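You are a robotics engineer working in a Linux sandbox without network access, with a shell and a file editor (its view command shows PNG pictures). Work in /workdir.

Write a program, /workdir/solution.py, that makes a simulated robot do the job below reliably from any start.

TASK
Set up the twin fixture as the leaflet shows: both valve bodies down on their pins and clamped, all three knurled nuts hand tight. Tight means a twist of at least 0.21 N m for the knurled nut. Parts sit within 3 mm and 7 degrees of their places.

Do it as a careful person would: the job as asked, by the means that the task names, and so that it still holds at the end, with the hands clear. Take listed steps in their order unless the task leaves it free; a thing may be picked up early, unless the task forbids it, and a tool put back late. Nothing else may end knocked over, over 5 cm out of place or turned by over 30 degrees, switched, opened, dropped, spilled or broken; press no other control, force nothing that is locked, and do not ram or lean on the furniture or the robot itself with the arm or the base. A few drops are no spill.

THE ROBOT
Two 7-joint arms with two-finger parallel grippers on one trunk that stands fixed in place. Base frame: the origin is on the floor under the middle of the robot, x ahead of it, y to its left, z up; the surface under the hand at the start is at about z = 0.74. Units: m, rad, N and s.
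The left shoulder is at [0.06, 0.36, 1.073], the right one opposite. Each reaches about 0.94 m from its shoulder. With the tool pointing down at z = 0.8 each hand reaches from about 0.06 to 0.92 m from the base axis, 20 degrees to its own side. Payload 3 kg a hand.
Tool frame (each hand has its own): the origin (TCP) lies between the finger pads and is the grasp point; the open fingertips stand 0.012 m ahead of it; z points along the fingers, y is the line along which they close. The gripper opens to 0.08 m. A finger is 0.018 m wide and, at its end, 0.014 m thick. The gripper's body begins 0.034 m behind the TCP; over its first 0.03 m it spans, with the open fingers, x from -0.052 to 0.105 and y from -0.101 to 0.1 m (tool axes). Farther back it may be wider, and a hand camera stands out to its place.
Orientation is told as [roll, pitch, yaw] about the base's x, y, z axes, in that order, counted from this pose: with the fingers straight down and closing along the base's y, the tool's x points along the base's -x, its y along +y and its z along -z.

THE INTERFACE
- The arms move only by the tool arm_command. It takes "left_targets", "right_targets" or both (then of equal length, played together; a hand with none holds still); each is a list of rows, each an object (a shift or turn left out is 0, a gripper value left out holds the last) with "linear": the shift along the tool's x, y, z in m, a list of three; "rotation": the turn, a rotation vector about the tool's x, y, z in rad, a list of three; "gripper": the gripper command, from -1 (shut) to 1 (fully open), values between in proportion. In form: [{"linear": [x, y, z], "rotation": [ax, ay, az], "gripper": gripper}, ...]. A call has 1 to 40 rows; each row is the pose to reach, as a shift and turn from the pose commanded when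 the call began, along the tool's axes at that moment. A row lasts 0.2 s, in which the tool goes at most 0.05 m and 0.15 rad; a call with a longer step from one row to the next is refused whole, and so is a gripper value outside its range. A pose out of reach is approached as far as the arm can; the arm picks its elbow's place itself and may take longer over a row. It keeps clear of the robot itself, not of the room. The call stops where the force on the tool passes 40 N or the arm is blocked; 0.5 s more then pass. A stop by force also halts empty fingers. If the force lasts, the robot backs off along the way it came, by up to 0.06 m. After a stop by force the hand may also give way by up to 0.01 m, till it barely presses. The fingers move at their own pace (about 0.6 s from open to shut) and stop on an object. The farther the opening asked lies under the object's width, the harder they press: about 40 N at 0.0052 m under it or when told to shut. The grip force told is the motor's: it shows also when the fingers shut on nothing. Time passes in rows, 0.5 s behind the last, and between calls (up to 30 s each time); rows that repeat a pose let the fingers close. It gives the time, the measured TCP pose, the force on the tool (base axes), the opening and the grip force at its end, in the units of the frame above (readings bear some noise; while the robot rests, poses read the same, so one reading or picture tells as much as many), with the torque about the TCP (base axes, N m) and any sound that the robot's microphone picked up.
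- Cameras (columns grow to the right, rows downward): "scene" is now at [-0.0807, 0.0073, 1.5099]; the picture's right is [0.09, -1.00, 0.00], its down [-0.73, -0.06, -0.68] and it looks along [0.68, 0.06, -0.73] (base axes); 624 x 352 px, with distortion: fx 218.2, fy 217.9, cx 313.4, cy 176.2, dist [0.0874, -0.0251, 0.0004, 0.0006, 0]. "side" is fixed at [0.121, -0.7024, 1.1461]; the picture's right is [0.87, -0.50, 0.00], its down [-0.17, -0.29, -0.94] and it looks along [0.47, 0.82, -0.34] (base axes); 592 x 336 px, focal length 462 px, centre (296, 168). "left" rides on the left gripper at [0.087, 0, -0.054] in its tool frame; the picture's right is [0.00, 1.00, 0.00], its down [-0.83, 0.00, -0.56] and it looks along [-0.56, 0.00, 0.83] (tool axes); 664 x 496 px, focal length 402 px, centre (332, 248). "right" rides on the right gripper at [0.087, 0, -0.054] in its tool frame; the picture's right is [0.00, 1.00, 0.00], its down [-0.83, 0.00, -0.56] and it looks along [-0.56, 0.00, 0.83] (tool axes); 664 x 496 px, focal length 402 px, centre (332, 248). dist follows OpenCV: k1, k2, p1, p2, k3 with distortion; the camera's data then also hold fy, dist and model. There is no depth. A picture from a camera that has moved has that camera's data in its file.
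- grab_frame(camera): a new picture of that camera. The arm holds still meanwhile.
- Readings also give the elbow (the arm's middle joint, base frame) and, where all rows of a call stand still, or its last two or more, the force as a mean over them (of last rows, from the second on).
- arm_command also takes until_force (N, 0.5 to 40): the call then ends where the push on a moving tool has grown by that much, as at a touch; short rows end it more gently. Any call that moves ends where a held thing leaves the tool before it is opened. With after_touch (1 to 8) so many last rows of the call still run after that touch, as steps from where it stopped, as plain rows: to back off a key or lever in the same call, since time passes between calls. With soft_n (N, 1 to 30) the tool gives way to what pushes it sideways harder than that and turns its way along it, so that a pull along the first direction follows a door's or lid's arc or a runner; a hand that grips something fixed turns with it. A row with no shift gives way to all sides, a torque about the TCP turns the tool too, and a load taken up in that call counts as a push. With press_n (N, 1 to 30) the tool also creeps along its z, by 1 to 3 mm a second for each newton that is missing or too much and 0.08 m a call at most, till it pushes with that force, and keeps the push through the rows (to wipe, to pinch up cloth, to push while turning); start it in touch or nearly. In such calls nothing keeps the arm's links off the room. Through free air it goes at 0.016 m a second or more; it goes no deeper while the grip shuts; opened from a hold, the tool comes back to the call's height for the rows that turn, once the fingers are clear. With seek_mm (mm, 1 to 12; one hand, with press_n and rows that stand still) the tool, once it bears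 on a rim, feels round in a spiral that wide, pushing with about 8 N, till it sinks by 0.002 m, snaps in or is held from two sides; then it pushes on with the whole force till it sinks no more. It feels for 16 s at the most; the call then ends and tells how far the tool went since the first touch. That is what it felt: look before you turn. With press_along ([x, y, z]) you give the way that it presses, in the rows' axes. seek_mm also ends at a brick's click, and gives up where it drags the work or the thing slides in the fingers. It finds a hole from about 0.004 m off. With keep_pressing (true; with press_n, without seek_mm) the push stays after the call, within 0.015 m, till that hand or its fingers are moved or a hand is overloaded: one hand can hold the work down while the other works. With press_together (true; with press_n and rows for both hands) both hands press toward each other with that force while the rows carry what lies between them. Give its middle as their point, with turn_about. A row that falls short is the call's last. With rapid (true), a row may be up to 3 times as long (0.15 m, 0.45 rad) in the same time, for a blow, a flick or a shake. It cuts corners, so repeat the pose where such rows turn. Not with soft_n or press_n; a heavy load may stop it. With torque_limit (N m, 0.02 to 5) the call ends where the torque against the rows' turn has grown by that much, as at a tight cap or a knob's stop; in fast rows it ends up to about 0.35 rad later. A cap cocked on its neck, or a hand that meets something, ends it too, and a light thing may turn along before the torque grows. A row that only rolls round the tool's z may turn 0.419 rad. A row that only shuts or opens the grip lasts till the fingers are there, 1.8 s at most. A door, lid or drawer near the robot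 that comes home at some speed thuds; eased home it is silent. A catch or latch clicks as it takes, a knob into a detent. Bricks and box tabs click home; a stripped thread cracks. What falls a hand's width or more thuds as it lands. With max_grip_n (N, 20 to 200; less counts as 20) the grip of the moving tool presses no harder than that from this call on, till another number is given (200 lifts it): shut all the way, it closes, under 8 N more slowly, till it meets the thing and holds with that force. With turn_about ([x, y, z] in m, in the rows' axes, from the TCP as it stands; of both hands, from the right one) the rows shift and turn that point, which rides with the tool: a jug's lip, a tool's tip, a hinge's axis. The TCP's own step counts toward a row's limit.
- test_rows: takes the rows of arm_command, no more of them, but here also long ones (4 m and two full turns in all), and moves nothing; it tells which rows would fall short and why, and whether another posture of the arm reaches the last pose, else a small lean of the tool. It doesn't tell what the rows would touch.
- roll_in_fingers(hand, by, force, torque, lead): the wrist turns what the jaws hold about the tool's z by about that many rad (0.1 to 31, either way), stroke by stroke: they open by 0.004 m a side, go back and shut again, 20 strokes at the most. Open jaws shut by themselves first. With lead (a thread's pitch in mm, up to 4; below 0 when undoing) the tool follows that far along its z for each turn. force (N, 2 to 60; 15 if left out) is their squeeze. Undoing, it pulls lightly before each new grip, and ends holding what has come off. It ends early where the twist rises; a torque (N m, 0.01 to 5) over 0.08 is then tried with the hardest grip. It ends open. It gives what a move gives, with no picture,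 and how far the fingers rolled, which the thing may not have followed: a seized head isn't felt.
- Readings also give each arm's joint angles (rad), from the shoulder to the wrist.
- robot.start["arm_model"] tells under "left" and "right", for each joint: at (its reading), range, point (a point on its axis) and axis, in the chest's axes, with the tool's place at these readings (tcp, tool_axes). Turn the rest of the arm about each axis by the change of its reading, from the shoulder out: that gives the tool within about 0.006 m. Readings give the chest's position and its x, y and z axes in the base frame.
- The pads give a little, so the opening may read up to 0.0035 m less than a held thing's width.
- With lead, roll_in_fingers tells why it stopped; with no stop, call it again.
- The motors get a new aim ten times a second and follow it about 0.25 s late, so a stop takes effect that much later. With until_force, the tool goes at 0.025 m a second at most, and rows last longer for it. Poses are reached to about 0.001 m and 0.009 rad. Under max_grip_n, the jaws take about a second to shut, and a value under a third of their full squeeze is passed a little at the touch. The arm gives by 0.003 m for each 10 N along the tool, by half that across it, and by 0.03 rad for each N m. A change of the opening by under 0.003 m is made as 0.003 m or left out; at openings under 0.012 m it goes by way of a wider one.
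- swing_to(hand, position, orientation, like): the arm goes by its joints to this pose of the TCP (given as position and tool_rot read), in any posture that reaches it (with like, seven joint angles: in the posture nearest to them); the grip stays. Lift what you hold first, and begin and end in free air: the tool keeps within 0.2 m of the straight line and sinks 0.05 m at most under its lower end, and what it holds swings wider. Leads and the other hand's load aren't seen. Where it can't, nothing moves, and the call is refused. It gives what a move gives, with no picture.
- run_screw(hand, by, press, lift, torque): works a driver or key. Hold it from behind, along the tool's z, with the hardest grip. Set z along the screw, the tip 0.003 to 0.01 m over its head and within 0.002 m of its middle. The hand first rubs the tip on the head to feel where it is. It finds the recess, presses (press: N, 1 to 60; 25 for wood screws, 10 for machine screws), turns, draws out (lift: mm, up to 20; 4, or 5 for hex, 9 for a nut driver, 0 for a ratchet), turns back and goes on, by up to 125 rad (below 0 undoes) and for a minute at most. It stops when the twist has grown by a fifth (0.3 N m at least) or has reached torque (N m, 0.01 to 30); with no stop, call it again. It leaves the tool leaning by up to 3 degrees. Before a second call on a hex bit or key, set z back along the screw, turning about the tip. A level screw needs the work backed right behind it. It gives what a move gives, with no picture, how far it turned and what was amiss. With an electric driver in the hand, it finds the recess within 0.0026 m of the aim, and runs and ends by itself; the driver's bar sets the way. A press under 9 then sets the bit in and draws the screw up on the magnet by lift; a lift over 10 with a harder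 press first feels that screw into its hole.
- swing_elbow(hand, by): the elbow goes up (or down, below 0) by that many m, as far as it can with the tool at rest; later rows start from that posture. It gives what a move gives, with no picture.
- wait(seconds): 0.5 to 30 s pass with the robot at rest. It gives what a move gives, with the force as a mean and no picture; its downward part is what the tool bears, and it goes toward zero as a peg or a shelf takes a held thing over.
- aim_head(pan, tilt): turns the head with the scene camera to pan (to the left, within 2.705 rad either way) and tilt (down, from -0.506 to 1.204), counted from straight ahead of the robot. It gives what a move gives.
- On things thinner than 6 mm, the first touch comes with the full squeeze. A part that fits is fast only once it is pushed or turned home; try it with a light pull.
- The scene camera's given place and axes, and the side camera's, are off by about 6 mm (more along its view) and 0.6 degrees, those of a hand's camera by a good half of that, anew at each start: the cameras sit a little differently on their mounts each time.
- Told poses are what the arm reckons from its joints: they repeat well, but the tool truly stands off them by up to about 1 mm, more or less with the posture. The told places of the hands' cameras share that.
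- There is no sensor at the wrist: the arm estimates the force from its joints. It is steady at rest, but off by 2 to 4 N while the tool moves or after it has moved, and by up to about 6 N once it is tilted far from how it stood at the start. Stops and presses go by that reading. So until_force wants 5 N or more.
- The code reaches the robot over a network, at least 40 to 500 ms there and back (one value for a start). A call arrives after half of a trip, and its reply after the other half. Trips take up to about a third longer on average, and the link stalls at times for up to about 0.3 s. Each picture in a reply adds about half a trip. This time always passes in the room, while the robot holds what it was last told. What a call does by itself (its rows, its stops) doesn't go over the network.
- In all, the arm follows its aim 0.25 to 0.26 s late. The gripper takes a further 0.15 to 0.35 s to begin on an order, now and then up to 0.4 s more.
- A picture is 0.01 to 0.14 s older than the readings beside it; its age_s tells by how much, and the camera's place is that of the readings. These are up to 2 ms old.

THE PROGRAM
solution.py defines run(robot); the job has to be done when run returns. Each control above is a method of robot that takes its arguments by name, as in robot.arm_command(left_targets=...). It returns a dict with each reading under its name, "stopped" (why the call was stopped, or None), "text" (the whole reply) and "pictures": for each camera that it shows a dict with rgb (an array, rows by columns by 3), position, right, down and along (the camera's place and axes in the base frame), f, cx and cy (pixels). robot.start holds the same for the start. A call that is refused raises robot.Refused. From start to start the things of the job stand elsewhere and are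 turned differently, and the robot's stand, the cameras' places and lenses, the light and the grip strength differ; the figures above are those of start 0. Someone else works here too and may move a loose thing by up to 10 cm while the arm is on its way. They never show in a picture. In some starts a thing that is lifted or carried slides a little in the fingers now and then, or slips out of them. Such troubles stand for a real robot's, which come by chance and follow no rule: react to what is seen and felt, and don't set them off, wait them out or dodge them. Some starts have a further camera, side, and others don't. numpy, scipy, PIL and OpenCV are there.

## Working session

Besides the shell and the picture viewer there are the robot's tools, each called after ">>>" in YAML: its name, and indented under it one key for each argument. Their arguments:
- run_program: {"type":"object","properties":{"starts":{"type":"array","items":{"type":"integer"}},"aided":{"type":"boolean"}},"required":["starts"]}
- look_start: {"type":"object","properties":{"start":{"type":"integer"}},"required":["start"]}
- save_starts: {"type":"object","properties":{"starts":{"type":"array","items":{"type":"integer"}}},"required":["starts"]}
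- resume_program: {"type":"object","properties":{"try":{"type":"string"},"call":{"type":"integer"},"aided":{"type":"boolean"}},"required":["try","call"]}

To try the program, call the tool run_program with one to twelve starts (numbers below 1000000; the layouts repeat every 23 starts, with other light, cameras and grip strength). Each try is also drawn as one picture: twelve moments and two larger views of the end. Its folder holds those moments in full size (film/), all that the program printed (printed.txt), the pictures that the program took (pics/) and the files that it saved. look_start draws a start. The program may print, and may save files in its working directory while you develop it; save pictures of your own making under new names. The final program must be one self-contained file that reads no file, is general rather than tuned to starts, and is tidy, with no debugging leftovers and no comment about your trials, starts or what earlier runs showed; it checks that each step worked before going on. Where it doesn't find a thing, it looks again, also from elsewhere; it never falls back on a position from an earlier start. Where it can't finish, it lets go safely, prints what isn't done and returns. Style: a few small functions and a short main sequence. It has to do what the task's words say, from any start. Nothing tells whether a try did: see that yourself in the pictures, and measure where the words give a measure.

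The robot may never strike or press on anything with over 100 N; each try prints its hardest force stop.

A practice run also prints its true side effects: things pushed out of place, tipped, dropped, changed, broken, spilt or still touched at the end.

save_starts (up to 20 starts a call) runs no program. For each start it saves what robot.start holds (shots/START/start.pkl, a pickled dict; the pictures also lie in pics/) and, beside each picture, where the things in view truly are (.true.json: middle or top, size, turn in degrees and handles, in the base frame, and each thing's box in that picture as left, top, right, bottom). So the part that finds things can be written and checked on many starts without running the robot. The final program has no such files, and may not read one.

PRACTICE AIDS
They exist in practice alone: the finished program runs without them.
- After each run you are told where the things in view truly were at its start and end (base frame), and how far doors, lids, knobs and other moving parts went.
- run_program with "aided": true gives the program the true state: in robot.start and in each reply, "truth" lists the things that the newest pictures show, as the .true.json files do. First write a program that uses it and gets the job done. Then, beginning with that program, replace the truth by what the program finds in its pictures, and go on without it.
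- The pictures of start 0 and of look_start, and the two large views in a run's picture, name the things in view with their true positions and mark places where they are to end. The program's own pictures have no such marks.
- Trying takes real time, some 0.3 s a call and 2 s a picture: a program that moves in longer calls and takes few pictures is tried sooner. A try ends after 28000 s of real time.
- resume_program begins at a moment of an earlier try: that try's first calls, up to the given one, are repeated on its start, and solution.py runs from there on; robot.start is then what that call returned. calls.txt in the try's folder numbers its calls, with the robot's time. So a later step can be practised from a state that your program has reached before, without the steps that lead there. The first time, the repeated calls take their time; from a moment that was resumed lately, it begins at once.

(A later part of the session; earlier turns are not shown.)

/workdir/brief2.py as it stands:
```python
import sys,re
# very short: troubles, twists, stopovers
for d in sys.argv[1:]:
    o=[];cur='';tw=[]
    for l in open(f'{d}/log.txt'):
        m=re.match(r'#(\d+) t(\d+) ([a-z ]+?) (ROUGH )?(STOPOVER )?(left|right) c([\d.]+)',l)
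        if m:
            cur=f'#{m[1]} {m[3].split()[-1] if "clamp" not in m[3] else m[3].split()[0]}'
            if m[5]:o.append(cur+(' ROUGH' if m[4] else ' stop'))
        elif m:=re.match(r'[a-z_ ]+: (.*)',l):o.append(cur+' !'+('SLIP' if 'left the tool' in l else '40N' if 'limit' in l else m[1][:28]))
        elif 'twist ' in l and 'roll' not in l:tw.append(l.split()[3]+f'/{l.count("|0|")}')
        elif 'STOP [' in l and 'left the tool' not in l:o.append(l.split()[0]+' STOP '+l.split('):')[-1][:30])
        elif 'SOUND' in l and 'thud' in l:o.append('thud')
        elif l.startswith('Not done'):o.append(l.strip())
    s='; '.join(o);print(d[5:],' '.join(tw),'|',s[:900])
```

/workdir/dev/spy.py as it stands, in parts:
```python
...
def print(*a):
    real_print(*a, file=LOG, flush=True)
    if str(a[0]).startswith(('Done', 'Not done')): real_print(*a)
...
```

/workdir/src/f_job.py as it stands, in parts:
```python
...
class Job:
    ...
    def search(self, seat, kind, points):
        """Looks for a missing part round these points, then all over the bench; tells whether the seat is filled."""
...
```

>>> run_program:
  starts: [123,128,151,133,135,136,137,138,139,140,141,142]

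```text
start 123: the program ran to its end; ended at 1144 s after 361 calls; force stops 0; side effects: none; picture: runs/024_start123/film.png
truly, at the start (base frame, m): locating pin middle [0.588, 0.517, 0.757], turned -103.0 degrees; locating pin middle [0.412, 0.07, 0.757], turned 140.0 degrees; locating pin middle [0.455, -0.057, 0.757], turned 160.0 degrees; locating pin middle [0.716, 0.216, 0.757], turned 43.0 degrees; heel post middle [0.727, 0.128, 0.764], turned -178.0 degrees; valve body middle [0.508, 0.411, 0.75], turned 101.0 degrees; strap clamp middle [0.544, -0.417, 0.746], turned 34.0 degrees; heel post middle [0.712, -0.002, 0.764], turned 172.0 degrees; valve body middle [0.46, 0.252, 0.75], turned -27.0 degrees; strap clamp middle [0.428, -0.283, 0.746], turned -90.0 degrees; bridge clamp middle [0.534, -0.156, 0.748], turned 18.0 degrees; thick washer middle [0.697, -0.187, 0.763], turned -125.0 degrees; thick washer middle [0.662, -0.236, 0.763], turned -125.0 degrees; thick washer middle [0.628, -0.285, 0.763], turned -125.0 degrees; knurled nut middle [0.495, 0.115, 0.749], turned 105.0 degrees; knurled nut middle [0.546, -0.285, 0.749], turned -131.0 degrees
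truly, at the end (base frame, m): locating pin middle [0.59, 0.122, 0.765], turned -144.0 degrees; locating pin middle [0.59, 0.022, 0.765], turned 136.0 degrees; locating pin middle [0.59, -0.022, 0.765], turned 180.0 degrees; locating pin middle [0.59, 0.078, 0.765], turned -1.0 degrees; heel post middle [0.59, 0.184, 0.772], turned 110.0 degrees; valve body middle [0.591, 0.1, 0.78], turned 90.0 degrees; strap clamp middle [0.591, -0.061, 0.796], turned 90.0 degrees; heel post middle [0.59, -0.084, 0.772], turned -142.0 degrees; valve body middle [0.59, -0.001, 0.78], turned -90.0 degrees; strap clamp middle [0.591, 0.161, 0.796], turned -89.0 degrees; bridge clamp middle [0.591, 0.049, 0.793], turned 89.0 degrees; thick washer middle [0.59, 0.05, 0.804], turned -79.0 degrees; thick washer middle [0.59, -0.054, 0.804], turned -79.0 degrees; knurled nut middle [0.59, 0.154, 0.816], turned 95.0 degrees; knurled nut middle [0.59, -0.054, 0.816], turned -25.0 degrees; knurled nut middle [0.59, 0.05, 0.816], turned -73.0 degrees
Done: all parts are seated and the nuts are tight.

start 128: the program ran to its end; ended at 1289 s after 402 calls; force stops 0; side effects: none; picture: runs/024_start128/film.png
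truly, at the start (base frame, m): locating pin middle [0.662, 0.206, 0.749], turned 158.0 degrees; locating pin middle [0.426, 0.212, 0.757], turned 81.0 degrees; locating pin middle [0.687, 0.081, 0.757], turned -30.0 degrees; locating pin middle [0.711, 0.254, 0.757], turned 71.0 degrees; heel post middle [0.463, 0.183, 0.764], turned 28.0 degrees; valve body middle [0.485, 0.337, 0.75], turned 150.0 degrees; strap clamp middle [0.43, -0.018, 0.746], turned -15.0 degrees; heel post middle [0.559, 0.225, 0.764], turned -38.0 degrees; valve body middle [0.448, 0.08, 0.75], turned -43.0 degrees; strap clamp middle [0.478, -0.212, 0.746], turned -79.0 degrees; bridge clamp middle [0.697, -0.139, 0.748], turned 3.0 degrees; thick washer middle [0.627, -0.317, 0.763], turned -78.0 degrees; thick washer middle [0.639, -0.376, 0.763], turned -78.0 degrees; thick washer middle [0.651, -0.435, 0.763], turned -78.0 degrees; knurled nut middle [0.848, -0.388, 0.749], turned 99.0 degrees; knurled nut middle [0.718, -0.232, 0.749], turned -84.0 degrees
truly, at the end (base frame, m): locating pin middle [0.59, -0.028, 0.765], turned 51.0 degrees; locating pin middle [0.59, -0.072, 0.765], turned -137.0 degrees; locating pin middle [0.59, 0.028, 0.765], turned 54.0 degrees; heel post middle [0.59, -0.134, 0.772], turned 24.0 degrees; valve body middle [0.589, 0.05, 0.78], turned 90.0 degrees; strap clamp middle [0.59, 0.112, 0.796], turned -90.0 degrees; heel post middle [0.59, 0.134, 0.772], turned -52.0 degrees; valve body middle [0.59, -0.051, 0.78], turned -90.0 degrees; strap clamp middle [0.59, -0.111, 0.796], turned 91.0 degrees; bridge clamp middle [0.591, 0.0, 0.793], turned -90.0 degrees; thick washer middle [0.59, 0.104, 0.804], turned -47.0 degrees; thick washer middle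 [0.59, 0.0, 0.804], turned -94.0 degrees; thick washer middle [0.589, -0.104, 0.804], turned -76.0 degrees; knurled nut middle [0.59, 0.0, 0.816], turned 170.0 degrees; knurled nut middle [0.59, 0.104, 0.816], turned -29.0 degrees; knurled nut middle [0.59, -0.104, 0.816], turned -62.0 degrees
Done: all parts are seated and the nuts are tight.

start 151: the program ran to its end; ended at 1325 s after 371 calls; force stops 0; side effects: none; picture: runs/024_start151/film.png
truly, at the start (base frame, m): locating pin middle [0.662, 0.206, 0.749], turned 158.0 degrees; locating pin middle [0.426, 0.212, 0.757], turned 81.0 degrees; locating pin middle [0.687, 0.081, 0.757], turned -30.0 degrees; locating pin middle [0.711, 0.254, 0.757], turned 71.0 degrees; heel post middle [0.463, 0.183, 0.764], turned 28.0 degrees; valve body middle [0.485, 0.337, 0.75], turned 150.0 degrees; strap clamp middle [0.43, -0.018, 0.746], turned -15.0 degrees; heel post middle [0.559, 0.225, 0.764], turned -38.0 degrees; valve body middle [0.448, 0.08, 0.75], turned -43.0 degrees; strap clamp middle [0.478, -0.212, 0.746], turned -79.0 degrees; bridge clamp middle [0.697, -0.139, 0.748], turned 3.0 degrees; thick washer middle [0.627, -0.317, 0.763], turned -78.0 degrees; thick washer middle [0.639, -0.376, 0.763], turned -78.0 degrees; thick washer middle [0.651, -0.434, 0.763], turned -78.0 degrees; knurled nut middle [0.849, -0.388, 0.749], turned 99.0 degrees; knurled nut middle [0.718, -0.231, 0.749], turned -84.0 degrees
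truly, at the end (base frame, m): locating pin middle [0.59, 0.072, 0.765], turned 122.0 degrees; locating pin middle [0.59, -0.028, 0.765], turned 65.0 degrees; locating pin middle [0.59, -0.072, 0.765], turned -136.0 degrees; locating pin middle [0.59, 0.028, 0.765], turned 54.0 degrees; heel post middle [0.59, -0.134, 0.772], turned 13.0 degrees; valve body middle [0.59, 0.05, 0.78], turned 90.0 degrees; strap clamp middle [0.591, 0.11, 0.796], turned -90.0 degrees; heel post middle [0.59, 0.134, 0.772], turned -52.0 degrees; valve body middle [0.59, -0.051, 0.78], turned -90.0 degrees; strap clamp middle [0.59, -0.112, 0.796], turned 90.0 degrees; bridge clamp middle [0.59, -0.001, 0.793], turned -90.0 degrees; thick washer middle [0.59, 0.104, 0.804], turned 12.0 degrees; thick washer middle [0.59, -0.001, 0.804], turned -94.0 degrees; thick washer middle [0.59, -0.104, 0.804], turned -33.0 degrees; knurled nut middle [0.59, 0.0, 0.816], turned -175.0 degrees; knurled nut middle [0.59, 0.104, 0.816], turned -20.0 degrees
Done: all parts are seated and the nuts are tight.

start 133: the program ran to its end; ended at 1386 s after 433 calls; force stops 0; side effects: none; picture: runs/024_start133/film.png
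truly, at the start (base frame, m): locating pin middle [0.603, 0.443, 0.757], turned -7.0 degrees; locating pin middle [0.745, 0.345, 0.763], turned -128.0 degrees; locating pin middle [0.76, 0.097, 0.757], turned 118.0 degrees; locating pin middle [0.474, 0.174, 0.757], turned 106.0 degrees; heel post middle [0.861, 0.237, 0.764], turned -7.0 degrees; valve body middle [0.467, 0.085, 0.75], turned 82.0 degrees; strap clamp middle [0.549, -0.334, 0.746], turned -26.0 degrees; heel post middle [0.769, 0.432, 0.764], turned 111.0 degrees; valve body middle [0.747, -0.034, 0.75], turned -177.0 degrees; strap clamp middle [0.44, -0.373, 0.746], turned 96.0 degrees; bridge clamp middle [0.449, -0.232, 0.748], turned -84.0 degrees; thick washer middle [0.651, -0.263, 0.763], turned -70.0 degrees; thick washer middle [0.672, -0.319, 0.763], turned -70.0 degrees; thick washer middle [0.693, -0.375, 0.763], turned -70.0 degrees; knurled nut middle [0.573, -0.213, 0.749], turned -162.0 degrees; knurled nut middle [0.76, -0.122, 0.749], turned -81.0 degrees
truly, at the end (base frame, m): locating pin middle [0.64, 0.072, 0.765], turned -37.0 degrees; locating pin middle [0.64, 0.028, 0.765], turned -159.0 degrees; locating pin middle [0.64, -0.072, 0.765], turned 58.0 degrees; locating pin middle [0.64, -0.028, 0.765], turned 75.0 degrees; heel post middle [0.64, 0.134, 0.772], turned -20.0 degrees; valve body middle [0.64, 0.05, 0.78], turned 90.0 degrees; strap clamp middle [0.641, 0.11, 0.796], turned -90.0 degrees; heel post middle [0.64, -0.134, 0.772], turned 36.0 degrees; valve body middle [0.64, -0.051, 0.78], turned 89.0 degrees; strap clamp middle [0.639, -0.112, 0.796], turned 91.0 degrees; bridge clamp middle [0.641, 0.0, 0.793], turned -90.0 degrees; thick washer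 middle [0.64, 0.103, 0.804], turned -40.0 degrees; thick washer middle [0.64, -0.001, 0.804], turned -84.0 degrees; thick washer middle [0.639, -0.105, 0.804], turned -39.0 degrees; knurled nut middle [0.64, -0.104, 0.816], turned -146.0 degrees; knurled nut middle [0.64, 0.0, 0.816], turned -5.0 degrees
Done: all parts are seated and the nuts are tight.

start 135: the program ran to its end; ended at 1442 s after 554 calls; force stops 0; side effects: none; picture: runs/024_start135/film.png
truly, at the start (base frame, m): locating pin middle [0.633, 0.442, 0.757], turned 80.0 degrees; locating pin middle [0.762, 0.063, 0.757], turned -53.0 degrees; locating pin middle [0.588, 0.344, 0.757], turned -29.0 degrees; locating pin middle [0.753, 0.186, 0.757], turned -129.0 degrees; heel post middle [0.53, 0.125, 0.764], turned 96.0 degrees; valve body middle [0.471, 0.208, 0.75], turned 135.0 degrees; strap clamp middle [0.521, -0.037, 0.746], turned 23.0 degrees; heel post middle [0.459, 0.285, 0.764], turned -32.0 degrees; valve body middle [0.459, 0.032, 0.75], turned -177.0 degrees; strap clamp middle [0.491, -0.306, 0.746], turned 32.0 degrees; bridge clamp middle [0.748, -0.033, 0.748], turned 39.0 degrees; thick washer middle [0.817, -0.245, 0.763], turned -105.0 degrees; thick washer middle [0.802, -0.303, 0.763], turned -105.0 degrees; thick washer middle [0.787, -0.362, 0.763], turned -105.0 degrees; knurled nut middle [0.63, -0.301, 0.749], turned 68.0 degrees; knurled nut middle [0.504, -0.39, 0.749], turned 161.0 degrees
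truly, at the end (base frame, m): locating pin middle [0.64, 0.072, 0.765], turned 97.0 degrees; locating pin middle [0.64, -0.072, 0.765], turned -114.0 degrees; locating pin middle [0.64, 0.028, 0.765], turned -44.0 degrees; locating pin middle [0.64, -0.028, 0.765], turned -159.0 degrees; heel post middle [0.64, -0.134, 0.772], turned 62.0 degrees; valve body middle [0.64, 0.05, 0.78], turned 90.0 degrees; strap clamp middle [0.641, 0.11, 0.796], turned -90.0 degrees; heel post middle [0.64, 0.134, 0.772], turned -47.0 degrees; valve body middle [0.64, -0.05, 0.78], turned -90.0 degrees; strap clamp middle [0.641, -0.111, 0.796], turned 90.0 degrees; bridge clamp middle [0.64, 0.001, 0.793], turned 91.0 degrees; thick washer middle [0.641, 0.103, 0.804], turned -90.0 degrees; thick washer middle [0.64, -0.001, 0.804], turned -74.0 degrees; thick washer middle [0.64, -0.105, 0.804], turned -105.0 degrees; knurled nut middle [0.64, 0.0, 0.816], turned 161.0 degrees; knurled nut middle [0.64, -0.104, 0.816], turned -120.0 degrees
Done: all parts are seated and the nuts are tight.

start 136: the program ran to its end; ended at 1439 s after 574 calls; force stops 0; side effects: none; picture: runs/024_start136/film.png
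truly, at the start (base frame, m): locating pin middle [0.835, -0.106, 0.757], turned -57.0 degrees; locating pin middle [0.613, 0.143, 0.757], turned -31.0 degrees; locating pin middle [0.584, -0.082, 0.757], turned -136.0 degrees; locating pin middle [0.868, 0.088, 0.757], turned -82.0 degrees; heel post middle [0.569, 0.407, 0.764], turned 138.0 degrees; valve body middle [0.624, 0.316, 0.75], turned -70.0 degrees; strap clamp middle [0.636, -0.382, 0.746], turned -91.0 degrees; heel post middle [0.703, 0.165, 0.764], turned 25.0 degrees; valve body middle [0.58, 0.005, 0.75], turned -151.0 degrees; strap clamp middle [0.606, -0.249, 0.746], turned -90.0 degrees; bridge clamp middle [0.785, -0.53, 0.748], turned -5.0 degrees; thick washer middle [0.84, -0.243, 0.763], turned -86.0 degrees; thick washer middle [0.845, -0.303, 0.763], turned -86.0 degrees; thick washer middle [0.849, -0.363, 0.763], turned -86.0 degrees; knurled nut middle [0.759, -0.272, 0.749], turned -24.0 degrees; knurled nut middle [0.594, -0.176, 0.749], turned -154.0 degrees
truly, at the end (base frame, m): locating pin middle [0.74, -0.122, 0.765], turned 168.0 degrees; locating pin middle [0.74, -0.022, 0.765], turned 16.0 degrees; locating pin middle [0.74, -0.078, 0.765], turned -136.0 degrees; locating pin middle [0.74, 0.022, 0.765], turned 158.0 degrees; heel post middle [0.74, 0.084, 0.772], turned 107.0 degrees; valve body middle [0.74, 0.0, 0.78], turned -90.0 degrees; strap clamp middle [0.741, -0.161, 0.796], turned 90.0 degrees; heel post middle [0.74, -0.184, 0.772], turned 102.0 degrees; valve body middle [0.74, -0.1, 0.78], turned -90.0 degrees; strap clamp middle [0.741, 0.06, 0.796], turned -89.0 degrees; bridge clamp middle [0.74, -0.05, 0.793], turned 90.0 degrees; thick washer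 middle [0.74, 0.054, 0.804], turned -71.0 degrees; thick washer middle [0.739, -0.05, 0.804], turned 0.0 degrees; thick washer middle [0.74, -0.155, 0.804], turned 0.0 degrees; knurled nut middle [0.74, -0.154, 0.816], turned 28.0 degrees; knurled nut middle [0.74, 0.054, 0.816], turned -63.0 degrees
Done: all parts are seated and the nuts are tight.

start 137: the program ran to its end; ended at 1277 s after 486 calls; force stops 0; side effects: none; picture: runs/024_start137/film.png
truly, at the start (base frame, m): locating pin middle [0.514, 0.217, 0.757], turned -10.0 degrees; locating pin middle [0.525, 0.167, 0.757], turned -65.0 degrees; locating pin middle [0.476, 0.374, 0.757], turned 19.0 degrees; locating pin middle [0.816, 0.256, 0.757], turned -163.0 degrees; heel post middle [0.527, 0.095, 0.764], turned -140.0 degrees; valve body middle [0.468, 0.296, 0.75], turned -124.0 degrees; strap clamp middle [0.53, -0.444, 0.746], turned -126.0 degrees; heel post middle [0.475, 0.0, 0.764], turned -65.0 degrees; valve body middle [0.465, 0.077, 0.75], turned -85.0 degrees; strap clamp middle [0.696, -0.463, 0.746], turned 79.0 degrees; bridge clamp middle [0.409, -0.294, 0.748], turned -127.0 degrees; thick washer middle [0.663, -0.254, 0.763], turned -90.0 degrees; thick washer middle [0.663, -0.314, 0.763], turned -90.0 degrees; thick washer middle [0.663, -0.374, 0.763], turned -90.0 degrees; knurled nut middle [0.595, -0.209, 0.749], turned -105.0 degrees; knurled nut middle [0.706, -0.089, 0.749], turned 83.0 degrees
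truly, at the end (base frame, m): locating pin middle [0.59, -0.028, 0.765], turned -26.0 degrees; locating pin middle [0.59, -0.072, 0.765], turned -90.0 degrees; locating pin middle [0.59, 0.072, 0.765], turned 16.0 degrees; locating pin middle [0.59, 0.028, 0.765], turned -163.0 degrees; heel post middle [0.59, -0.134, 0.772], turned -125.0 degrees; valve body middle [0.59, 0.05, 0.78], turned -90.0 degrees; strap clamp middle [0.59, 0.111, 0.796], turned -90.0 degrees; heel post middle [0.59, 0.134, 0.772], turned -110.0 degrees; valve body middle [0.59, -0.05, 0.78], turned -90.0 degrees; strap clamp middle [0.59, -0.111, 0.796], turned 90.0 degrees; bridge clamp middle [0.59, 0.0, 0.793], turned -90.0 degrees; thick washer middle [0.59, 0.105, 0.804], turned 0.0 degrees; thick washer middle [0.591, 0.0, 0.804], turned 0.0 degrees; thick washer middle [0.589, -0.104, 0.804], turned -119.0 degrees; knurled nut middle [0.59, -0.104, 0.816], turned -98.0 degrees; knurled nut middle [0.59, 0.104, 0.816], turned -166.0 degrees
Done: all parts are seated and the nuts are tight.

start 138: the program ran to its end; ended at 1695 s after 830 calls; force stops 0; side effects: none; picture: runs/024_start138/film.png
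truly, at the start (base frame, m): locating pin middle [0.449, 0.426, 0.757], turned -53.0 degrees; locating pin middle [0.574, 0.574, 0.757], turned -28.0 degrees; locating pin middle [0.435, -0.022, 0.757], turned 67.0 degrees; locating pin middle [0.49, 0.129, 0.757], turned 22.0 degrees; heel post middle [0.549, 0.28, 0.764], turned 95.0 degrees; valve body middle [0.522, 0.422, 0.75], turned 156.0 degrees; strap clamp middle [0.901, -0.158, 0.746], turned 54.0 degrees; heel post middle [0.704, 0.264, 0.764], turned 153.0 degrees; valve body middle [0.492, 0.203, 0.75], turned 110.0 degrees; strap clamp middle [0.498, -0.101, 0.746], turned -109.0 degrees; bridge clamp middle [0.827, -0.228, 0.748], turned -83.0 degrees; thick washer middle [0.695, -0.198, 0.763], turned -73.0 degrees; thick washer middle [0.712, -0.256, 0.763], turned -73.0 degrees; thick washer middle [0.729, -0.313, 0.763], turned -73.0 degrees; knurled nut middle [0.536, 0.087, 0.749], turned 170.0 degrees; knurled nut middle [0.483, -0.243, 0.749], turned 94.0 degrees
truly, at the end (base frame, m): locating pin middle [0.64, 0.072, 0.765], turned -83.0 degrees; locating pin middle [0.64, 0.128, 0.765], turned -77.0 degrees; locating pin middle [0.64, 0.028, 0.765], turned 36.0 degrees; locating pin middle [0.64, 0.172, 0.765], turned 52.0 degrees; heel post middle [0.64, 0.234, 0.772], turned 74.0 degrees; valve body middle [0.64, 0.15, 0.78], turned 90.0 degrees; strap clamp middle [0.64, 0.212, 0.796], turned -90.0 degrees; heel post middle [0.64, -0.034, 0.772], turned 93.0 degrees; valve body middle [0.64, 0.049, 0.78], turned 89.0 degrees; strap clamp middle [0.639, -0.011, 0.796], turned 91.0 degrees; bridge clamp middle [0.641, 0.1, 0.793], turned -90.0 degrees; thick washer middle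 [0.64, 0.204, 0.804], turned -115.0 degrees; thick washer middle [0.641, 0.1, 0.804], turned -30.0 degrees; thick washer middle [0.639, -0.004, 0.804], turned -43.0 degrees; knurled nut middle [0.64, 0.204, 0.816], turned 130.0 degrees; knurled nut middle [0.64, -0.004, 0.816], turned 143.0 degrees
Done: all parts are seated and the nuts are tight.

start 139: the program ran to its end; ended at 1466 s after 595 calls; force stops 0; side effects: none; picture: runs/024_start139/film.png
truly, at the start (base frame, m): locating pin middle [0.499, 0.024, 0.757], turned -21.0 degrees; locating pin middle [0.648, 0.312, 0.757], turned 35.0 degrees; locating pin middle [0.829, 0.36, 0.757], turned 142.0 degrees; locating pin middle [0.716, 0.467, 0.757], turned -138.0 degrees; heel post middle [0.634, 0.234, 0.764], turned -127.0 degrees; valve body middle [0.562, 0.373, 0.75], turned 56.0 degrees; strap clamp middle [0.552, 0.048, 0.746], turned -71.0 degrees; heel post middle [0.837, -0.099, 0.764], turned 59.0 degrees; valve body middle [0.562, 0.229, 0.75], turned -108.0 degrees; strap clamp middle [0.627, -0.39, 0.746], turned -125.0 degrees; bridge clamp middle [0.826, -0.302, 0.748], turned -43.0 degrees; thick washer middle [0.744, -0.284, 0.763], turned -86.0 degrees; thick washer middle [0.748, -0.344, 0.763], turned -86.0 degrees; thick washer middle [0.752, -0.404, 0.763], turned -86.0 degrees; knurled nut middle [0.553, -0.035, 0.749], turned 78.0 degrees; knurled nut middle [0.591, -0.098, 0.749], turned -163.0 degrees
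truly, at the end (base frame, m): locating pin middle [0.69, -0.072, 0.765], turned 14.0 degrees; heel post middle [0.69, 0.134, 0.772], turned -140.0 degrees; valve body middle [0.691, 0.05, 0.78], turned 90.0 degrees; strap clamp middle [0.691, 0.111, 0.796], turned -90.0 degrees; heel post middle [0.69, -0.134, 0.772], turned 89.0 degrees; valve body middle [0.69, -0.051, 0.78], turned -90.0 degrees; strap clamp middle [0.69, -0.112, 0.796], turned 91.0 degrees; bridge clamp middle [0.69, 0.0, 0.793], turned -90.0 degrees; thick washer middle [0.69, 0.104, 0.804], turned -44.0 degrees; thick washer middle [0.69, -0.001, 0.804], turned -41.0 degrees; thick washer middle [0.689, -0.104, 0.804], turned -38.0 degrees; knurled nut middle [0.69, 0.104, 0.816], turned 98.0 degrees; knurled nut middle [0.69, 0.0, 0.816], turned -69.0 degrees; knurled nut middle [0.69, -0.104, 0.816], turned 142.0 degrees
Done: all parts are seated and the nuts are tight.

start 140: the program ran to its end; ended at 1583 s after 662 calls; force stops 0; side effects: none; picture: runs/024_start140/film.png
truly, at the start (base frame, m): locating pin middle [0.496, 0.006, 0.757], turned -99.0 degrees; locating pin middle [0.772, 0.211, 0.757], turned 153.0 degrees; locating pin middle [0.748, 0.284, 0.757], turned -75.0 degrees; locating pin middle [0.504, 0.077, 0.749], turned -90.0 degrees; heel post middle [0.542, 0.42, 0.764], turned -148.0 degrees; valve body middle [0.435, 0.144, 0.75], turned 123.0 degrees; strap clamp middle [0.625, -0.514, 0.746], turned 163.0 degrees; heel post middle [0.473, 0.379, 0.764], turned -138.0 degrees; valve body middle [0.431, -0.028, 0.75], turned 165.0 degrees; strap clamp middle [0.421, -0.557, 0.746], turned -37.0 degrees; bridge clamp middle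 [0.486, -0.273, 0.748], turned 82.0 degrees; thick washer middle [0.651, -0.296, 0.763], turned -83.0 degrees; thick washer middle [0.658, -0.355, 0.763], turned -83.0 degrees; thick washer middle [0.666, -0.415, 0.763], turned -83.0 degrees; knurled nut middle [0.424, -0.117, 0.749], turned -1.0 degrees; knurled nut middle [0.514, -0.432, 0.749], turned 84.0 degrees
truly, at the end (base frame, m): locating pin middle [0.59, -0.122, 0.765], turned -98.0 degrees; locating pin middle [0.59, -0.078, 0.765], turned 97.0 degrees; locating pin middle [0.59, 0.022, 0.765], turned 140.0 degrees; heel post middle [0.59, 0.084, 0.772], turned -178.0 degrees; valve body middle [0.59, 0.001, 0.78], turned 89.0 degrees; strap clamp middle [0.59, 0.061, 0.796], turned -89.0 degrees; heel post middle [0.59, -0.184, 0.772], turned 118.0 degrees; valve body middle [0.59, -0.101, 0.78], turned 90.0 degrees; strap clamp middle [0.59, -0.16, 0.796], turned 90.0 degrees; bridge clamp middle [0.59, -0.049, 0.793], turned 90.0 degrees; thick washer middle [0.59, 0.053, 0.804], turned 24.0 degrees; thick washer middle [0.59, -0.051, 0.804], turned -38.0 degrees; thick washer middle [0.59, -0.154, 0.804], turned -39.0 degrees; knurled nut middle [0.59, -0.05, 0.816], turned 35.0 degrees; knurled nut middle [0.59, -0.154, 0.816], turned 164.0 degrees; knurled nut middle [0.59, 0.054, 0.816], turned 129.0 degrees
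Done: all parts are seated and the nuts are tight.

start 141: the program ran to its end; ended at 1264 s after 382 calls; force stops 0; side effects: none; picture: runs/024_start141/film.png
truly, at the start (base frame, m): locating pin middle [0.51, 0.284, 0.749], turned 89.0 degrees; locating pin middle [0.432, 0.403, 0.757], turned -5.0 degrees; locating pin middle [0.771, 0.496, 0.757], turned -5.0 degrees; locating pin middle [0.432, 0.294, 0.757], turned 10.0 degrees; heel post middle [0.454, 0.235, 0.764], turned 6.0 degrees; valve body middle [0.445, 0.664, 0.75], turned -165.0 degrees; strap clamp middle [0.541, -0.038, 0.746], turned -33.0 degrees; heel post middle [0.542, 0.618, 0.764], turned 75.0 degrees; valve body middle [0.43, 0.153, 0.75], turned 166.0 degrees; strap clamp middle [0.426, 0.001, 0.746], turned -131.0 degrees; bridge clamp middle [0.51, -0.141, 0.748], turned -167.0 degrees; thick washer middle [0.783, -0.073, 0.763], turned -122.0 degrees; thick washer middle [0.751, -0.124, 0.763], turned -122.0 degrees; thick washer middle [0.72, -0.175, 0.763], turned -122.0 degrees; knurled nut middle [0.438, -0.268, 0.749], turned -90.0 degrees; knurled nut middle [0.735, -0.272, 0.749], turned 54.0 degrees
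truly, at the end (base frame, m): locating pin middle [0.59, 0.272, 0.765], turned 13.0 degrees; locating pin middle [0.59, 0.172, 0.765], turned -36.0 degrees; locating pin middle [0.59, 0.228, 0.765], turned 9.0 degrees; locating pin middle [0.59, 0.128, 0.765], turned -46.0 degrees; heel post middle [0.59, 0.066, 0.772], turned -8.0 degrees; valve body middle [0.59, 0.25, 0.78], turned 90.0 degrees; strap clamp middle [0.59, 0.09, 0.796], turned 91.0 degrees; heel post middle [0.59, 0.334, 0.772], turned 14.0 degrees; valve body middle [0.59, 0.149, 0.78], turned 90.0 degrees; strap clamp middle [0.591, 0.311, 0.796], turned -90.0 degrees; bridge clamp middle [0.59, 0.199, 0.793], turned -90.0 degrees; thick washer middle [0.591, 0.303, 0.804], turned -59.0 degrees; thick washer middle [0.59, 0.199, 0.804], turned -90.0 degrees; knurled nut middle [0.59, 0.2, 0.816], turned 2.0 degrees; knurled nut middle [0.59, 0.096, 0.816], turned 116.0 degrees; knurled nut middle [0.59, 0.304, 0.816], turned -4.0 degrees
Done: all parts are seated and the nuts are tight.

start 142: the program ran to its end; ended at 1665 s after 679 calls; force stops 0; side effects: none; picture: runs/024_start142/film.png
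truly, at the start (base frame, m): locating pin middle [0.742, 0.142, 0.757], turned -89.0 degrees; locating pin middle [0.525, 0.281, 0.757], turned -127.0 degrees; locating pin middle [0.723, 0.112, 0.749], turned 92.0 degrees; locating pin middle [0.76, 0.037, 0.757], turned 23.0 degrees; heel post middle [0.522, 0.459, 0.764], turned 169.0 degrees; valve body middle [0.464, 0.416, 0.75], turned -100.0 degrees; strap clamp middle [0.798, -0.421, 0.746], turned 12.0 degrees; heel post middle [0.486, 0.08, 0.764], turned -157.0 degrees; valve body middle [0.505, 0.214, 0.75], turned 8.0 degrees; strap clamp middle [0.605, -0.256, 0.746], turned -170.0 degrees; bridge clamp middle [0.447, -0.416, 0.748], turned 95.0 degrees; thick washer middle [0.808, -0.2, 0.763], turned -104.0 degrees; thick washer middle [0.794, -0.258, 0.763], turned -104.0 degrees; thick washer middle [0.779, -0.316, 0.763], turned -104.0 degrees; knurled nut middle [0.667, -0.17, 0.749], turned 132.0 degrees; knurled nut middle [0.548, -0.326, 0.749], turned 71.0 degrees
truly, at the end (base frame, m): locating pin middle [0.64, 0.022, 0.765], turned -103.0 degrees; locating pin middle [0.64, 0.078, 0.765], turned -129.0 degrees; locating pin middle [0.64, 0.122, 0.765], turned 177.0 degrees; locating pin middle [0.64, -0.022, 0.765], turned 9.0 degrees; heel post middle [0.64, -0.084, 0.772], turned 63.0 degrees; valve body middle [0.64, 0.1, 0.78], turned -91.0 degrees; strap clamp middle [0.641, -0.06, 0.796], turned 90.0 degrees; heel post middle [0.64, 0.184, 0.772], turned -124.0 degrees; valve body middle [0.641, 0.0, 0.78], turned -90.0 degrees; strap clamp middle [0.64, 0.162, 0.796], turned -89.0 degrees; bridge clamp middle [0.641, 0.05, 0.793], turned 90.0 degrees; thick washer middle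 [0.641, 0.153, 0.804], turned -74.0 degrees; thick washer middle [0.639, 0.05, 0.804], turned -75.0 degrees; thick washer middle [0.64, -0.055, 0.804], turned -72.0 degrees; knurled nut middle [0.64, 0.154, 0.816], turned 127.0 degrees; knurled nut middle [0.64, -0.054, 0.816], turned 149.0 degrees
Done: all parts are seated and the nuts are tight.
```

```bash
cd /workdir && python3 brief2.py runs/024_* && cp -r src tmp/src_v12
```

```text
024_start123 0.47/1 0.46/1 0.46/1 | 
024_start128 0.47/1 0.47/1 0.48/2 | #74 pin stop; #86 pin stop
024_start133 0.49/2 0.47/1 0.47/2 | #150 strap !the grip missed; #257 nut !it would not go down
024_start135 0.32/3 0.43/3 0.42/3 | #138 bridge !it is not where it was seen
024_start136 0.27/3 0.29/3 0.33/3 | #75 pin stop; #99 body !the grip missed
024_start137 0.46/1 0.38/3 0.37/3 | #139 bridge !it is not where it was seen
024_start138 0.33/3 0.20/3 0.23/3 0.26/3 0.32/3 | #49 pin !SLIP; #172 strap stop; #197 strap stop; #209 strap !it is not where it was seen; #323 nut !SLIP
024_start139 0.37/3 0.31/3 0.30/3 | #50 pin !it is not where it was seen; #86 pin ROUGH; #96 pin stop; #188 strap stop
024_start140 0.25/3 0.33/3 0.33/3 0.31/3 | #72 pin stop; #253 nut stop
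024_start141 0.46/1 0.47/1 0.49/1 | #36 pin ROUGH; #82 pin stop; #221 washer stop
024_start142 0.35/3 0.38/3 0.35/3 | #72 pin stop; #72 pin !SLIP; #87 pin ROUGH; #97 pin stop; #109 pin stop; #160 post !it would not go down; #185 post !the arm fell short; #323 nut !it would not go down; #361 nut !SLIP
024_start151 0.49/1 0.48/1 0.46/1 | #74 pin ROUGH; #84 pin stop
```

```bash
cd /workdir && for s in 138 136 140; do echo == $s; grep -E "twist |roll |SOUND" runs/024_start$s/log.txt | cut -c1-420; done
```

```text
== 138
#301 t742    roll [639.6  -2.8 827.7] 18.675 7 None
#302 t803    roll [640.   -3.2 824.1] 15.708 6 None
#303 t827    roll [639.7  -3.5 823.5] 1.937 3 the twist at the wrist rose to the torque asked for
#316 t912    roll [639.7 100.3 837.2] 18.5 7 None
#317 t971    roll [639.7 100.7 832.5] 15.708 6 None
#318 t995    roll [640.  100.6 832.9] 1.937 3 the twist at the wrist rose to the torque asked for
#347 t1144    roll [642.1 204.1 829.4] 17.977 7 None
#348 t1205    roll [640.9 204.  826.4] 15.708 6 None
#349 t1229    roll [640.5 203.3 825.5] 2.356 3 the twist at the wrist rose to the torque asked for
#445 t1321    twist 0.33 14 13 15 15 14 16 9 11 |21| 19 17 28 34 36 37 45 41 38 47 53 49 44 38 41 35 35 34 28 30 |0| 27 21 19 17 16 16 10 10 |21| 40 38 40 41 37 39 23 26 16 12 11 40 37 38 26 26 25 27 19 21 |0| 3 11 10 7 9 5 5 8 |21| 35 35 35 30 30 20 27 26 16 20 10 18 33 49 46 32 28 31 32 29 |0|
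#541 t1415    twist 0.20 10 10 16 11 13 3 7 3 |21| -4 0 -12 -24 10 25 27 31 28 20 23 16 6 -5 7 -1 8 9 1 -4 |0| -8 1 -5 -10 -4 -4 -3 -1 |22| 11 22 20 14 7 0 -6 19 19 12 6 9 19 6 12 9 -5 -6 -6 -17 |0| -1 2 6 1 -12 -11 -10 -14 |21| 9 10 2 21 17 9 1 -1 13 20 21 7 13 14 14 16 6 2 3 2 |0|
#542 t1426    roll [641.1 101.3 825.4] 0.017 2 the twist at the wrist rose to the torque asked for
#636 t1510    twist 0.23 4 3 0 6 4 9 6 0 |22| 14 11 2 4 11 7 14 -2 10 20 15 23 16 19 23 13 6 0 -4 2 |0| 4 -8 -6 4 -8 -18 -16 -20 |21| 9 0 -5 -11 -11 -6 -12 -6 0 0 6 14 17 4 -10 -4 -15 6 -3 0 |0| -9 -26 -8 -4 8 -2 -11 -8 |21| 20 16 16 13 1 5 2 2 8 -4 26 26 15 6 2 -3 3 2 -7 -2 |0|
#637 t1522    roll [640.8 100.2 825.5] 0.017 2 the twist at the wrist rose to the torque asked for
#731 t1604    twist 0.26 -3 1 -3 3 -2 -15 -1 -5 |22| 16 6 6 15 17 10 3 11 5 7 25 16 25 8 11 2 3 3 -6 -19 |0| -13 -15 -10 -3 0 -6 -1 6 |21| 14 16 20 9 1 -4 -5 -23 -19 -4 20 15 21 5 7 8 14 -1 9 4 |0| -9 -11 -14 -19 -10 -19 -12 -9 |21| 16 15 15 4 16 13 13 5 -5 -15 -11 16 -2 -4 2 1 -4 6 -9 -4 |0|
#826 t1687    twist 0.32 -4 -7 -9 -2 -5 -11 -7 9 |21| 18 23 23 22 30 27 17 18 22 26 39 27 23 17 13 12 6 2 11 17 |0| 6 4 -4 -4 3 1 -18 -8 |21| 13 0 -1 -3 1 -6 -5 4 7 10 34 30 22 18 18 12 12 4 9 1 |0| -6 9 -1 -12 -14 9 5 -1 |21| 26 30 11 12 12 1 2 6 -1 -3 -9 15 22 22 34 30 22 17 4 18 |0|
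== 136
#250 t674    roll [ 739.7 -154.6  828. ] 18.5 7 None
#251 t736    roll [ 740.1 -154.1  824.7] 15.708 6 None
#252 t761    roll [ 740.7 -154.3  824. ] 2.374 3 the twist at the wrist rose to the torque asked for
#265 t848    roll [740.  -51.  830.1] 18.5 7 None
#266 t912    roll [740.  -50.  826.6] 15.708 6 None
#267 t936    roll [740.2 -50.1 826. ] 1.518 3 the twist at the wrist rose to the torque asked for
#281 t1035    roll [739.8  54.1 830.3] 18.5 7 None
#282 t1097    roll [740.   53.6 827.1] 15.708 6 None
#283 t1121    roll [739.4  53.9 826.4] 2.356 3 the twist at the wrist rose to the torque asked for
#379 t1227    twist 0.27 1 -1 0 -14 -10 -5 -6 -2 |28| -5 -3 20 19 11 18 18 13 8 0 7 7 -2 -1 -22 6 21 27 27 24 |0| -2 -8 -1 -7 -13 -11 -23 -3 |27| -13 -9 3 24 31 18 11 10 8 8 10 4 -3 -9 -4 -6 12 22 25 15 |0| -12 -16 -4 -2 -4 -1 -9 -6 |27| 5 -11 -27 18 30 10 16 8 6 4 15 6 -2 0 -5 -6 6 34 24 23 |0|
#474 t1323    twist 0.29 -5 -3 -6 -1 -6 -23 -6 -18 |27| 18 6 14 5 5 6 -1 -3 -15 -18 -21 -1 12 24 17 14 16 13 3 -1 |0| -8 -9 -10 -12 -18 -6 0 -16 |27| -1 -11 17 17 26 19 15 10 11 3 4 2 -15 1 -1 -6 12 18 16 13 |0| -16 -12 -3 -5 -14 -11 -7 -2 |28| -5 -9 -11 5 22 11 14 28 10 19 -1 0 4 -7 -10 -8 -14 -14 15 8 |0|
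#570 t1430    twist 0.33 22 11 9 2 0 3 0 2 |27| 2 4 17 36 29 34 38 46 34 40 40 12 10 16 21 16 6 -7 -4 0 |0| 10 10 3 2 -5 -11 -19 -14 |27| 27 35 33 21 9 9 -9 -5 -5 27 24 29 25 23 15 17 6 3 9 12 |0| 11 1 -2 23 7 -5 10 3 |27| 40 35 39 31 14 13 10 12 1 -3 22 26 16 9 18 20 17 10 9 1 |0|
== 140
#230 t619    roll [ 590.1 -153.9  829.2] 18.85 7 None
#231 t678    roll [ 589.6 -154.2  826.6] 15.533 6 None
#232 t702    roll [ 589.3 -153.8  826.4] 1.937 3 the twist at the wrist rose to the torque asked for
#246 t798    roll [589.4 -50.2 828.9] 18.675 7 None
#247 t860    roll [589.5 -50.7 828.6] 15.708 6 None
#248 t884    roll [589.5 -50.4 828.5] 2.356 3 the twist at the wrist rose to the torque asked for
#273 t1011    roll [590.5  53.9 829.2] 18.85 7 None
#274 t1072    roll [589.9  54.5 825.6] 15.708 6 None
#275 t1095    roll [589.5  54.1 824.9] 2.356 3 the twist at the wrist rose to the torque asked for
#371 t1212    twist 0.25 -7 -3 -9 -8 -6 -10 -16 -16 |21| 5 11 4 -1 6 6 -10 -2 -10 -8 24 15 21 5 11 12 4 1 5 -1 |0| -15 -12 -3 0 -4 7 0 2 |21| 25 25 18 22 8 4 5 -3 -6 -11 8 10 20 11 6 15 1 7 7 7 |0| -6 -6 4 -2 -2 -2 -6 -10 |21| 21 17 12 4 10 2 -12 0 -2 -4 -3 23 12 8 1 5 8 5 7 -1 |0|
#372 t1237    roll [ 590.5 -155.1  824.8] 1.414 4 the twist at the wrist rose to the torque asked for
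#466 t1344    twist 0.33 -5 -13 0 -7 -1 -6 -10 -5 |21| 1 14 9 5 2 -2 -1 -8 -4 -8 17 19 18 -1 9 3 15 15 9 21 |0| 4 -13 -2 -7 -11 -13 -11 -10 |21| 18 27 17 3 12 8 -1 2 -7 3 17 31 32 19 26 14 13 8 10 1 |0| -7 -7 -6 -3 0 -7 -9 2 |21| 15 12 6 3 11 8 6 5 4 -2 9 26 27 23 17 13 7 -1 5 11 |0|
#562 t1460    twist 0.33 -6 -9 -14 -15 -8 -20 -19 -16 |21| 10 7 1 -6 -6 -4 -5 -11 -9 -17 -10 10 7 13 17 19 11 23 19 25 |0| -8 -9 -19 -19 -17 -18 -16 -17 |21| -8 -7 -10 -14 -17 -14 17 14 7 2 2 4 2 4 4 0 -10 -7 -10 -10 |0| -16 -18 -15 -14 -13 -9 -18 -14 |21| 8 3 -5 -10 -13 -15 -9 14 20 11 8 -4 5 4 -6 -1 -5 -21 -12 -11 |0|
#658 t1573    twist 0.31 -9 -10 -12 -15 -12 -9 -6 -6 |22| -3 15 25 24 27 17 13 9 15 12 4 -5 -6 -3 -8 2 20 32 28 23 |0| 6 -1 -7 2 -1 1 1 8 |21| 8 0 6 11 35 28 31 25 21 14 10 11 2 -5 -8 -10 1 21 27 20 |0| -8 -11 -2 -8 -6 4 -8 -6 |21| 0 8 11 4 -2 18 23 17 10 6 5 4 4 13 11 7 3 -3 18 22 |0|
```

```bash
cd /workdir && grep -n -A14 "^#460 " runs/024_start138/texts.txt | cut -c1-330; head -c 600 t64.py; echo; echo; head -c 500 t65.py; echo; echo; head -c 500 t66.py; echo; echo; head -c 500 t67.py
```

```text
8021:#460 arm_command {'left_targets': 1, 'max_grip_n': 40}
8022-clock: 1346.5
8023-left_position: [0.6403, 0.0999, 0.8254]
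8024-left_tool_rot: [0.0, 0.001, -0.911]
8025-left_force: [-3.7, -1.0, 1.2]
8026-left_mean force: [-2.88, -0.52, 1.05]
8027-left_wrist_torque: [0.21, -0.1, -0.07]
8028-left_width: 0.0296
8029-left_finger_force: 21.2
8030-left_joint angles: [-1.765, -1.117, 2.002, 1.789, 1.168, 1.093, -1.122]
8031-left_elbow: [0.1909, 0.081, 1.181]
8032-right_position: [0.3493, -0.5791, 1.0805]
8033-right_tool_rot: [-0.002, 0.006, -0.003]
8034-right_force: [0.9, 0.4, -1.4]
8035-right_mean force: [0.82, 0.54, -1.33]
from t42 import *
exec(open('src/f_job.py').read())
def tile2(v,kind,pose,text,size=330):
    pts,n,q,ok=edges(v,kind,pose,2);u=v.project(pts);a=v.project(apply(pose,kind.points));c=(a.max(0)+a.min(0))/2;h=np.ptp(a,axis=0).max()/2+14;k=size/(2*h)
    M=np.array([[-k,0,size/2+k*c[0]],[0,-k,size/2+k*c[1]]]);im=cv2.warpAffine(v.raw,M,(size,size),flags=cv2.INTER_CUBIC);im=(255*(im/255)**0.7).astype(np.uint8)
    good=ok&(abs(((u-q)*n).sum(1))<0.8)
    for p,g in zip(u@M[:,:2].T+M[:,2],good):cv2.circle(im,tuple(p.round().astype(int)),1,(0,255,0) if g else (255,0,0),-1)
    cv2.putText(im,text,(3,14

# first in-hand looks of final moves: cache of (run, call, kind, nominal held, pecks, outcome)
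from t64 import *
def firsts(d):
    P=pics(d);L=open(d+'/log.txt').read().splitlines();S=sorted(glob.glob(d+'/state_*.b64'))
    for i,l in enumerate(L):
        m=re.match(r'#(\d+) t(\d+) ([a-z ]+?) (left|right) c',l)
        if not m:continue
        j=i+1
        while j<len(L) and not re.match(r'#(\d+) t(\d+) [a-z]',L[j]) and L[j][0]=='#':j+=1
        H=[x for x in L[i:j] if 'in hand' in x];F=[x f

from t64 import *
from multiprocessing import Pool
src=open('src/b_vision.py').read();a=src.index('def fit(');b=src.index('def spots(')
exec(src[a:b].replace('def fit(','def fit2(').replace("frame = shift(*apply(pose, kind.middle)) @ turn(*rotvec(axes))","frame = axes"))
def variant(view, kind, held, sx, new):
    axes, expected = turn(z=yaw_of(view.tool)), Part(kind, view.tool @ held)
    pivot=shift(*apply(view.tool,np.array([0,0,4*MM])))@axes
    f=(lambda pose,slack:fit2([view],kind,pose,sla

from t65 import *
from t66 import variant
from multiprocessing import Pool
def one(c):
    v=view_of(c['f'],Calibration(*c['cal']),c['w']);l=c['line'];kind=KINDS[c['k']]
    A=[np.array(x.split(),float) for x in re.findall(r'\[([-\d. ]+)\]',l.replace(',',' '))]
    axes=turn(z=yaw_of(v.tool));t=(inv(axes)[:3,:3]@(A[0]+A[2]))
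    return [np.r_[t,0,0]]+[variant(v,kind,c['held'],*a) for a in ((0.5,0),(0.5,1),(0.8,1))]
if __name__=='__main__':
    C=[c for d in sorted(glob.glob('runs/01[678]_*')) fo
```

```bash
cd /workdir && cat > t72.py <<'E'
# direction-dependent bias of the twist reading, and folded saw-tooth per nut
import re,glob,numpy as np,json,sys
np.set_printoptions(suppress=True,linewidth=170,precision=2)
def calls(d):
    out=[]
    for blk in re.split(r'\n(?=#\d+ )',open(d+'/texts.txt').read()):
        m=re.match(r'#(\d+) (\w+) (.*)',blk)
        if m[2]!='arm_command':out.append(None);continue
        h='left' if 'left_t' in m[3] else 'right';g=lambda k:np.array(json.loads(re.search(h+'_'+k+r': (.*)',blk)[1]))
        out.append(dict(n=int(m[1]),h=h,o=m[3],rows=int(re.search(r"targets': (\d+)",m[3])[1]),p=g('position'),yaw=g('tool_rot')[2],j=g('joint angles'),t=g('wrist_torque')[2],f=g('finger_force'),w=g('width')))
    return out
if __name__=='__main__':
    X=[]
    for d in glob.glob('runs/02[234]_*'):
        C=calls(d)
        for a,b in zip(C,C[1:]):
            if a and b and a['h']==b['h'] and a['f']<2 and b['f']<2 and 'until' not in b['o']:X.append((b['j'][6]-a['j'][6],b['t'],b['h']=='left',b['rows']))
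    X=np.array(X)
    for h in (0,1):
        for lo,hi in ((-9,-.3),(-.3,-.03),(-.03,.03),(.03,.3),(.3,9)):
            s=(X[:,0]>lo)&(X[:,0]<=hi)&(X[:,2]==h)&(X[:,3]>1)
            s1=(X[:,0]>lo)&(X[:,0]<=hi)&(X[:,2]==h)&(X[:,3]==1)
            print(h,lo,hi,s.sum(),'%.3f %.3f'%(X[s,1].mean(),X[s,1].std()),'| single rows',s1.sum(),s1.any() and '%.3f %.3f'%(X[s1,1].mean(),X[s1,1].std()))
E
python3 t72.py
```

```text
0 -9 -0.3 5 0.036 0.106 | single rows 0 False
0 -0.3 -0.03 83 -0.021 0.112 | single rows 776 0.002 0.110
0 -0.03 0.03 312 -0.038 0.110 | single rows 44 0.042 0.126
0 0.03 0.3 26 -0.041 0.114 | single rows 0 False
0 0.3 9 20 -0.007 0.139 | single rows 0 False
1 -9 -0.3 5 -0.034 0.107 | single rows 0 False
1 -0.3 -0.03 170 -0.036 0.109 | single rows 0 False
1 -0.03 0.03 201 -0.016 0.105 | single rows 65 0.003 0.112
1 0.03 0.3 38 -0.037 0.151 | single rows 1264 0.004 0.104
1 0.3 9 24 -0.008 0.081 | single rows 0 False
```

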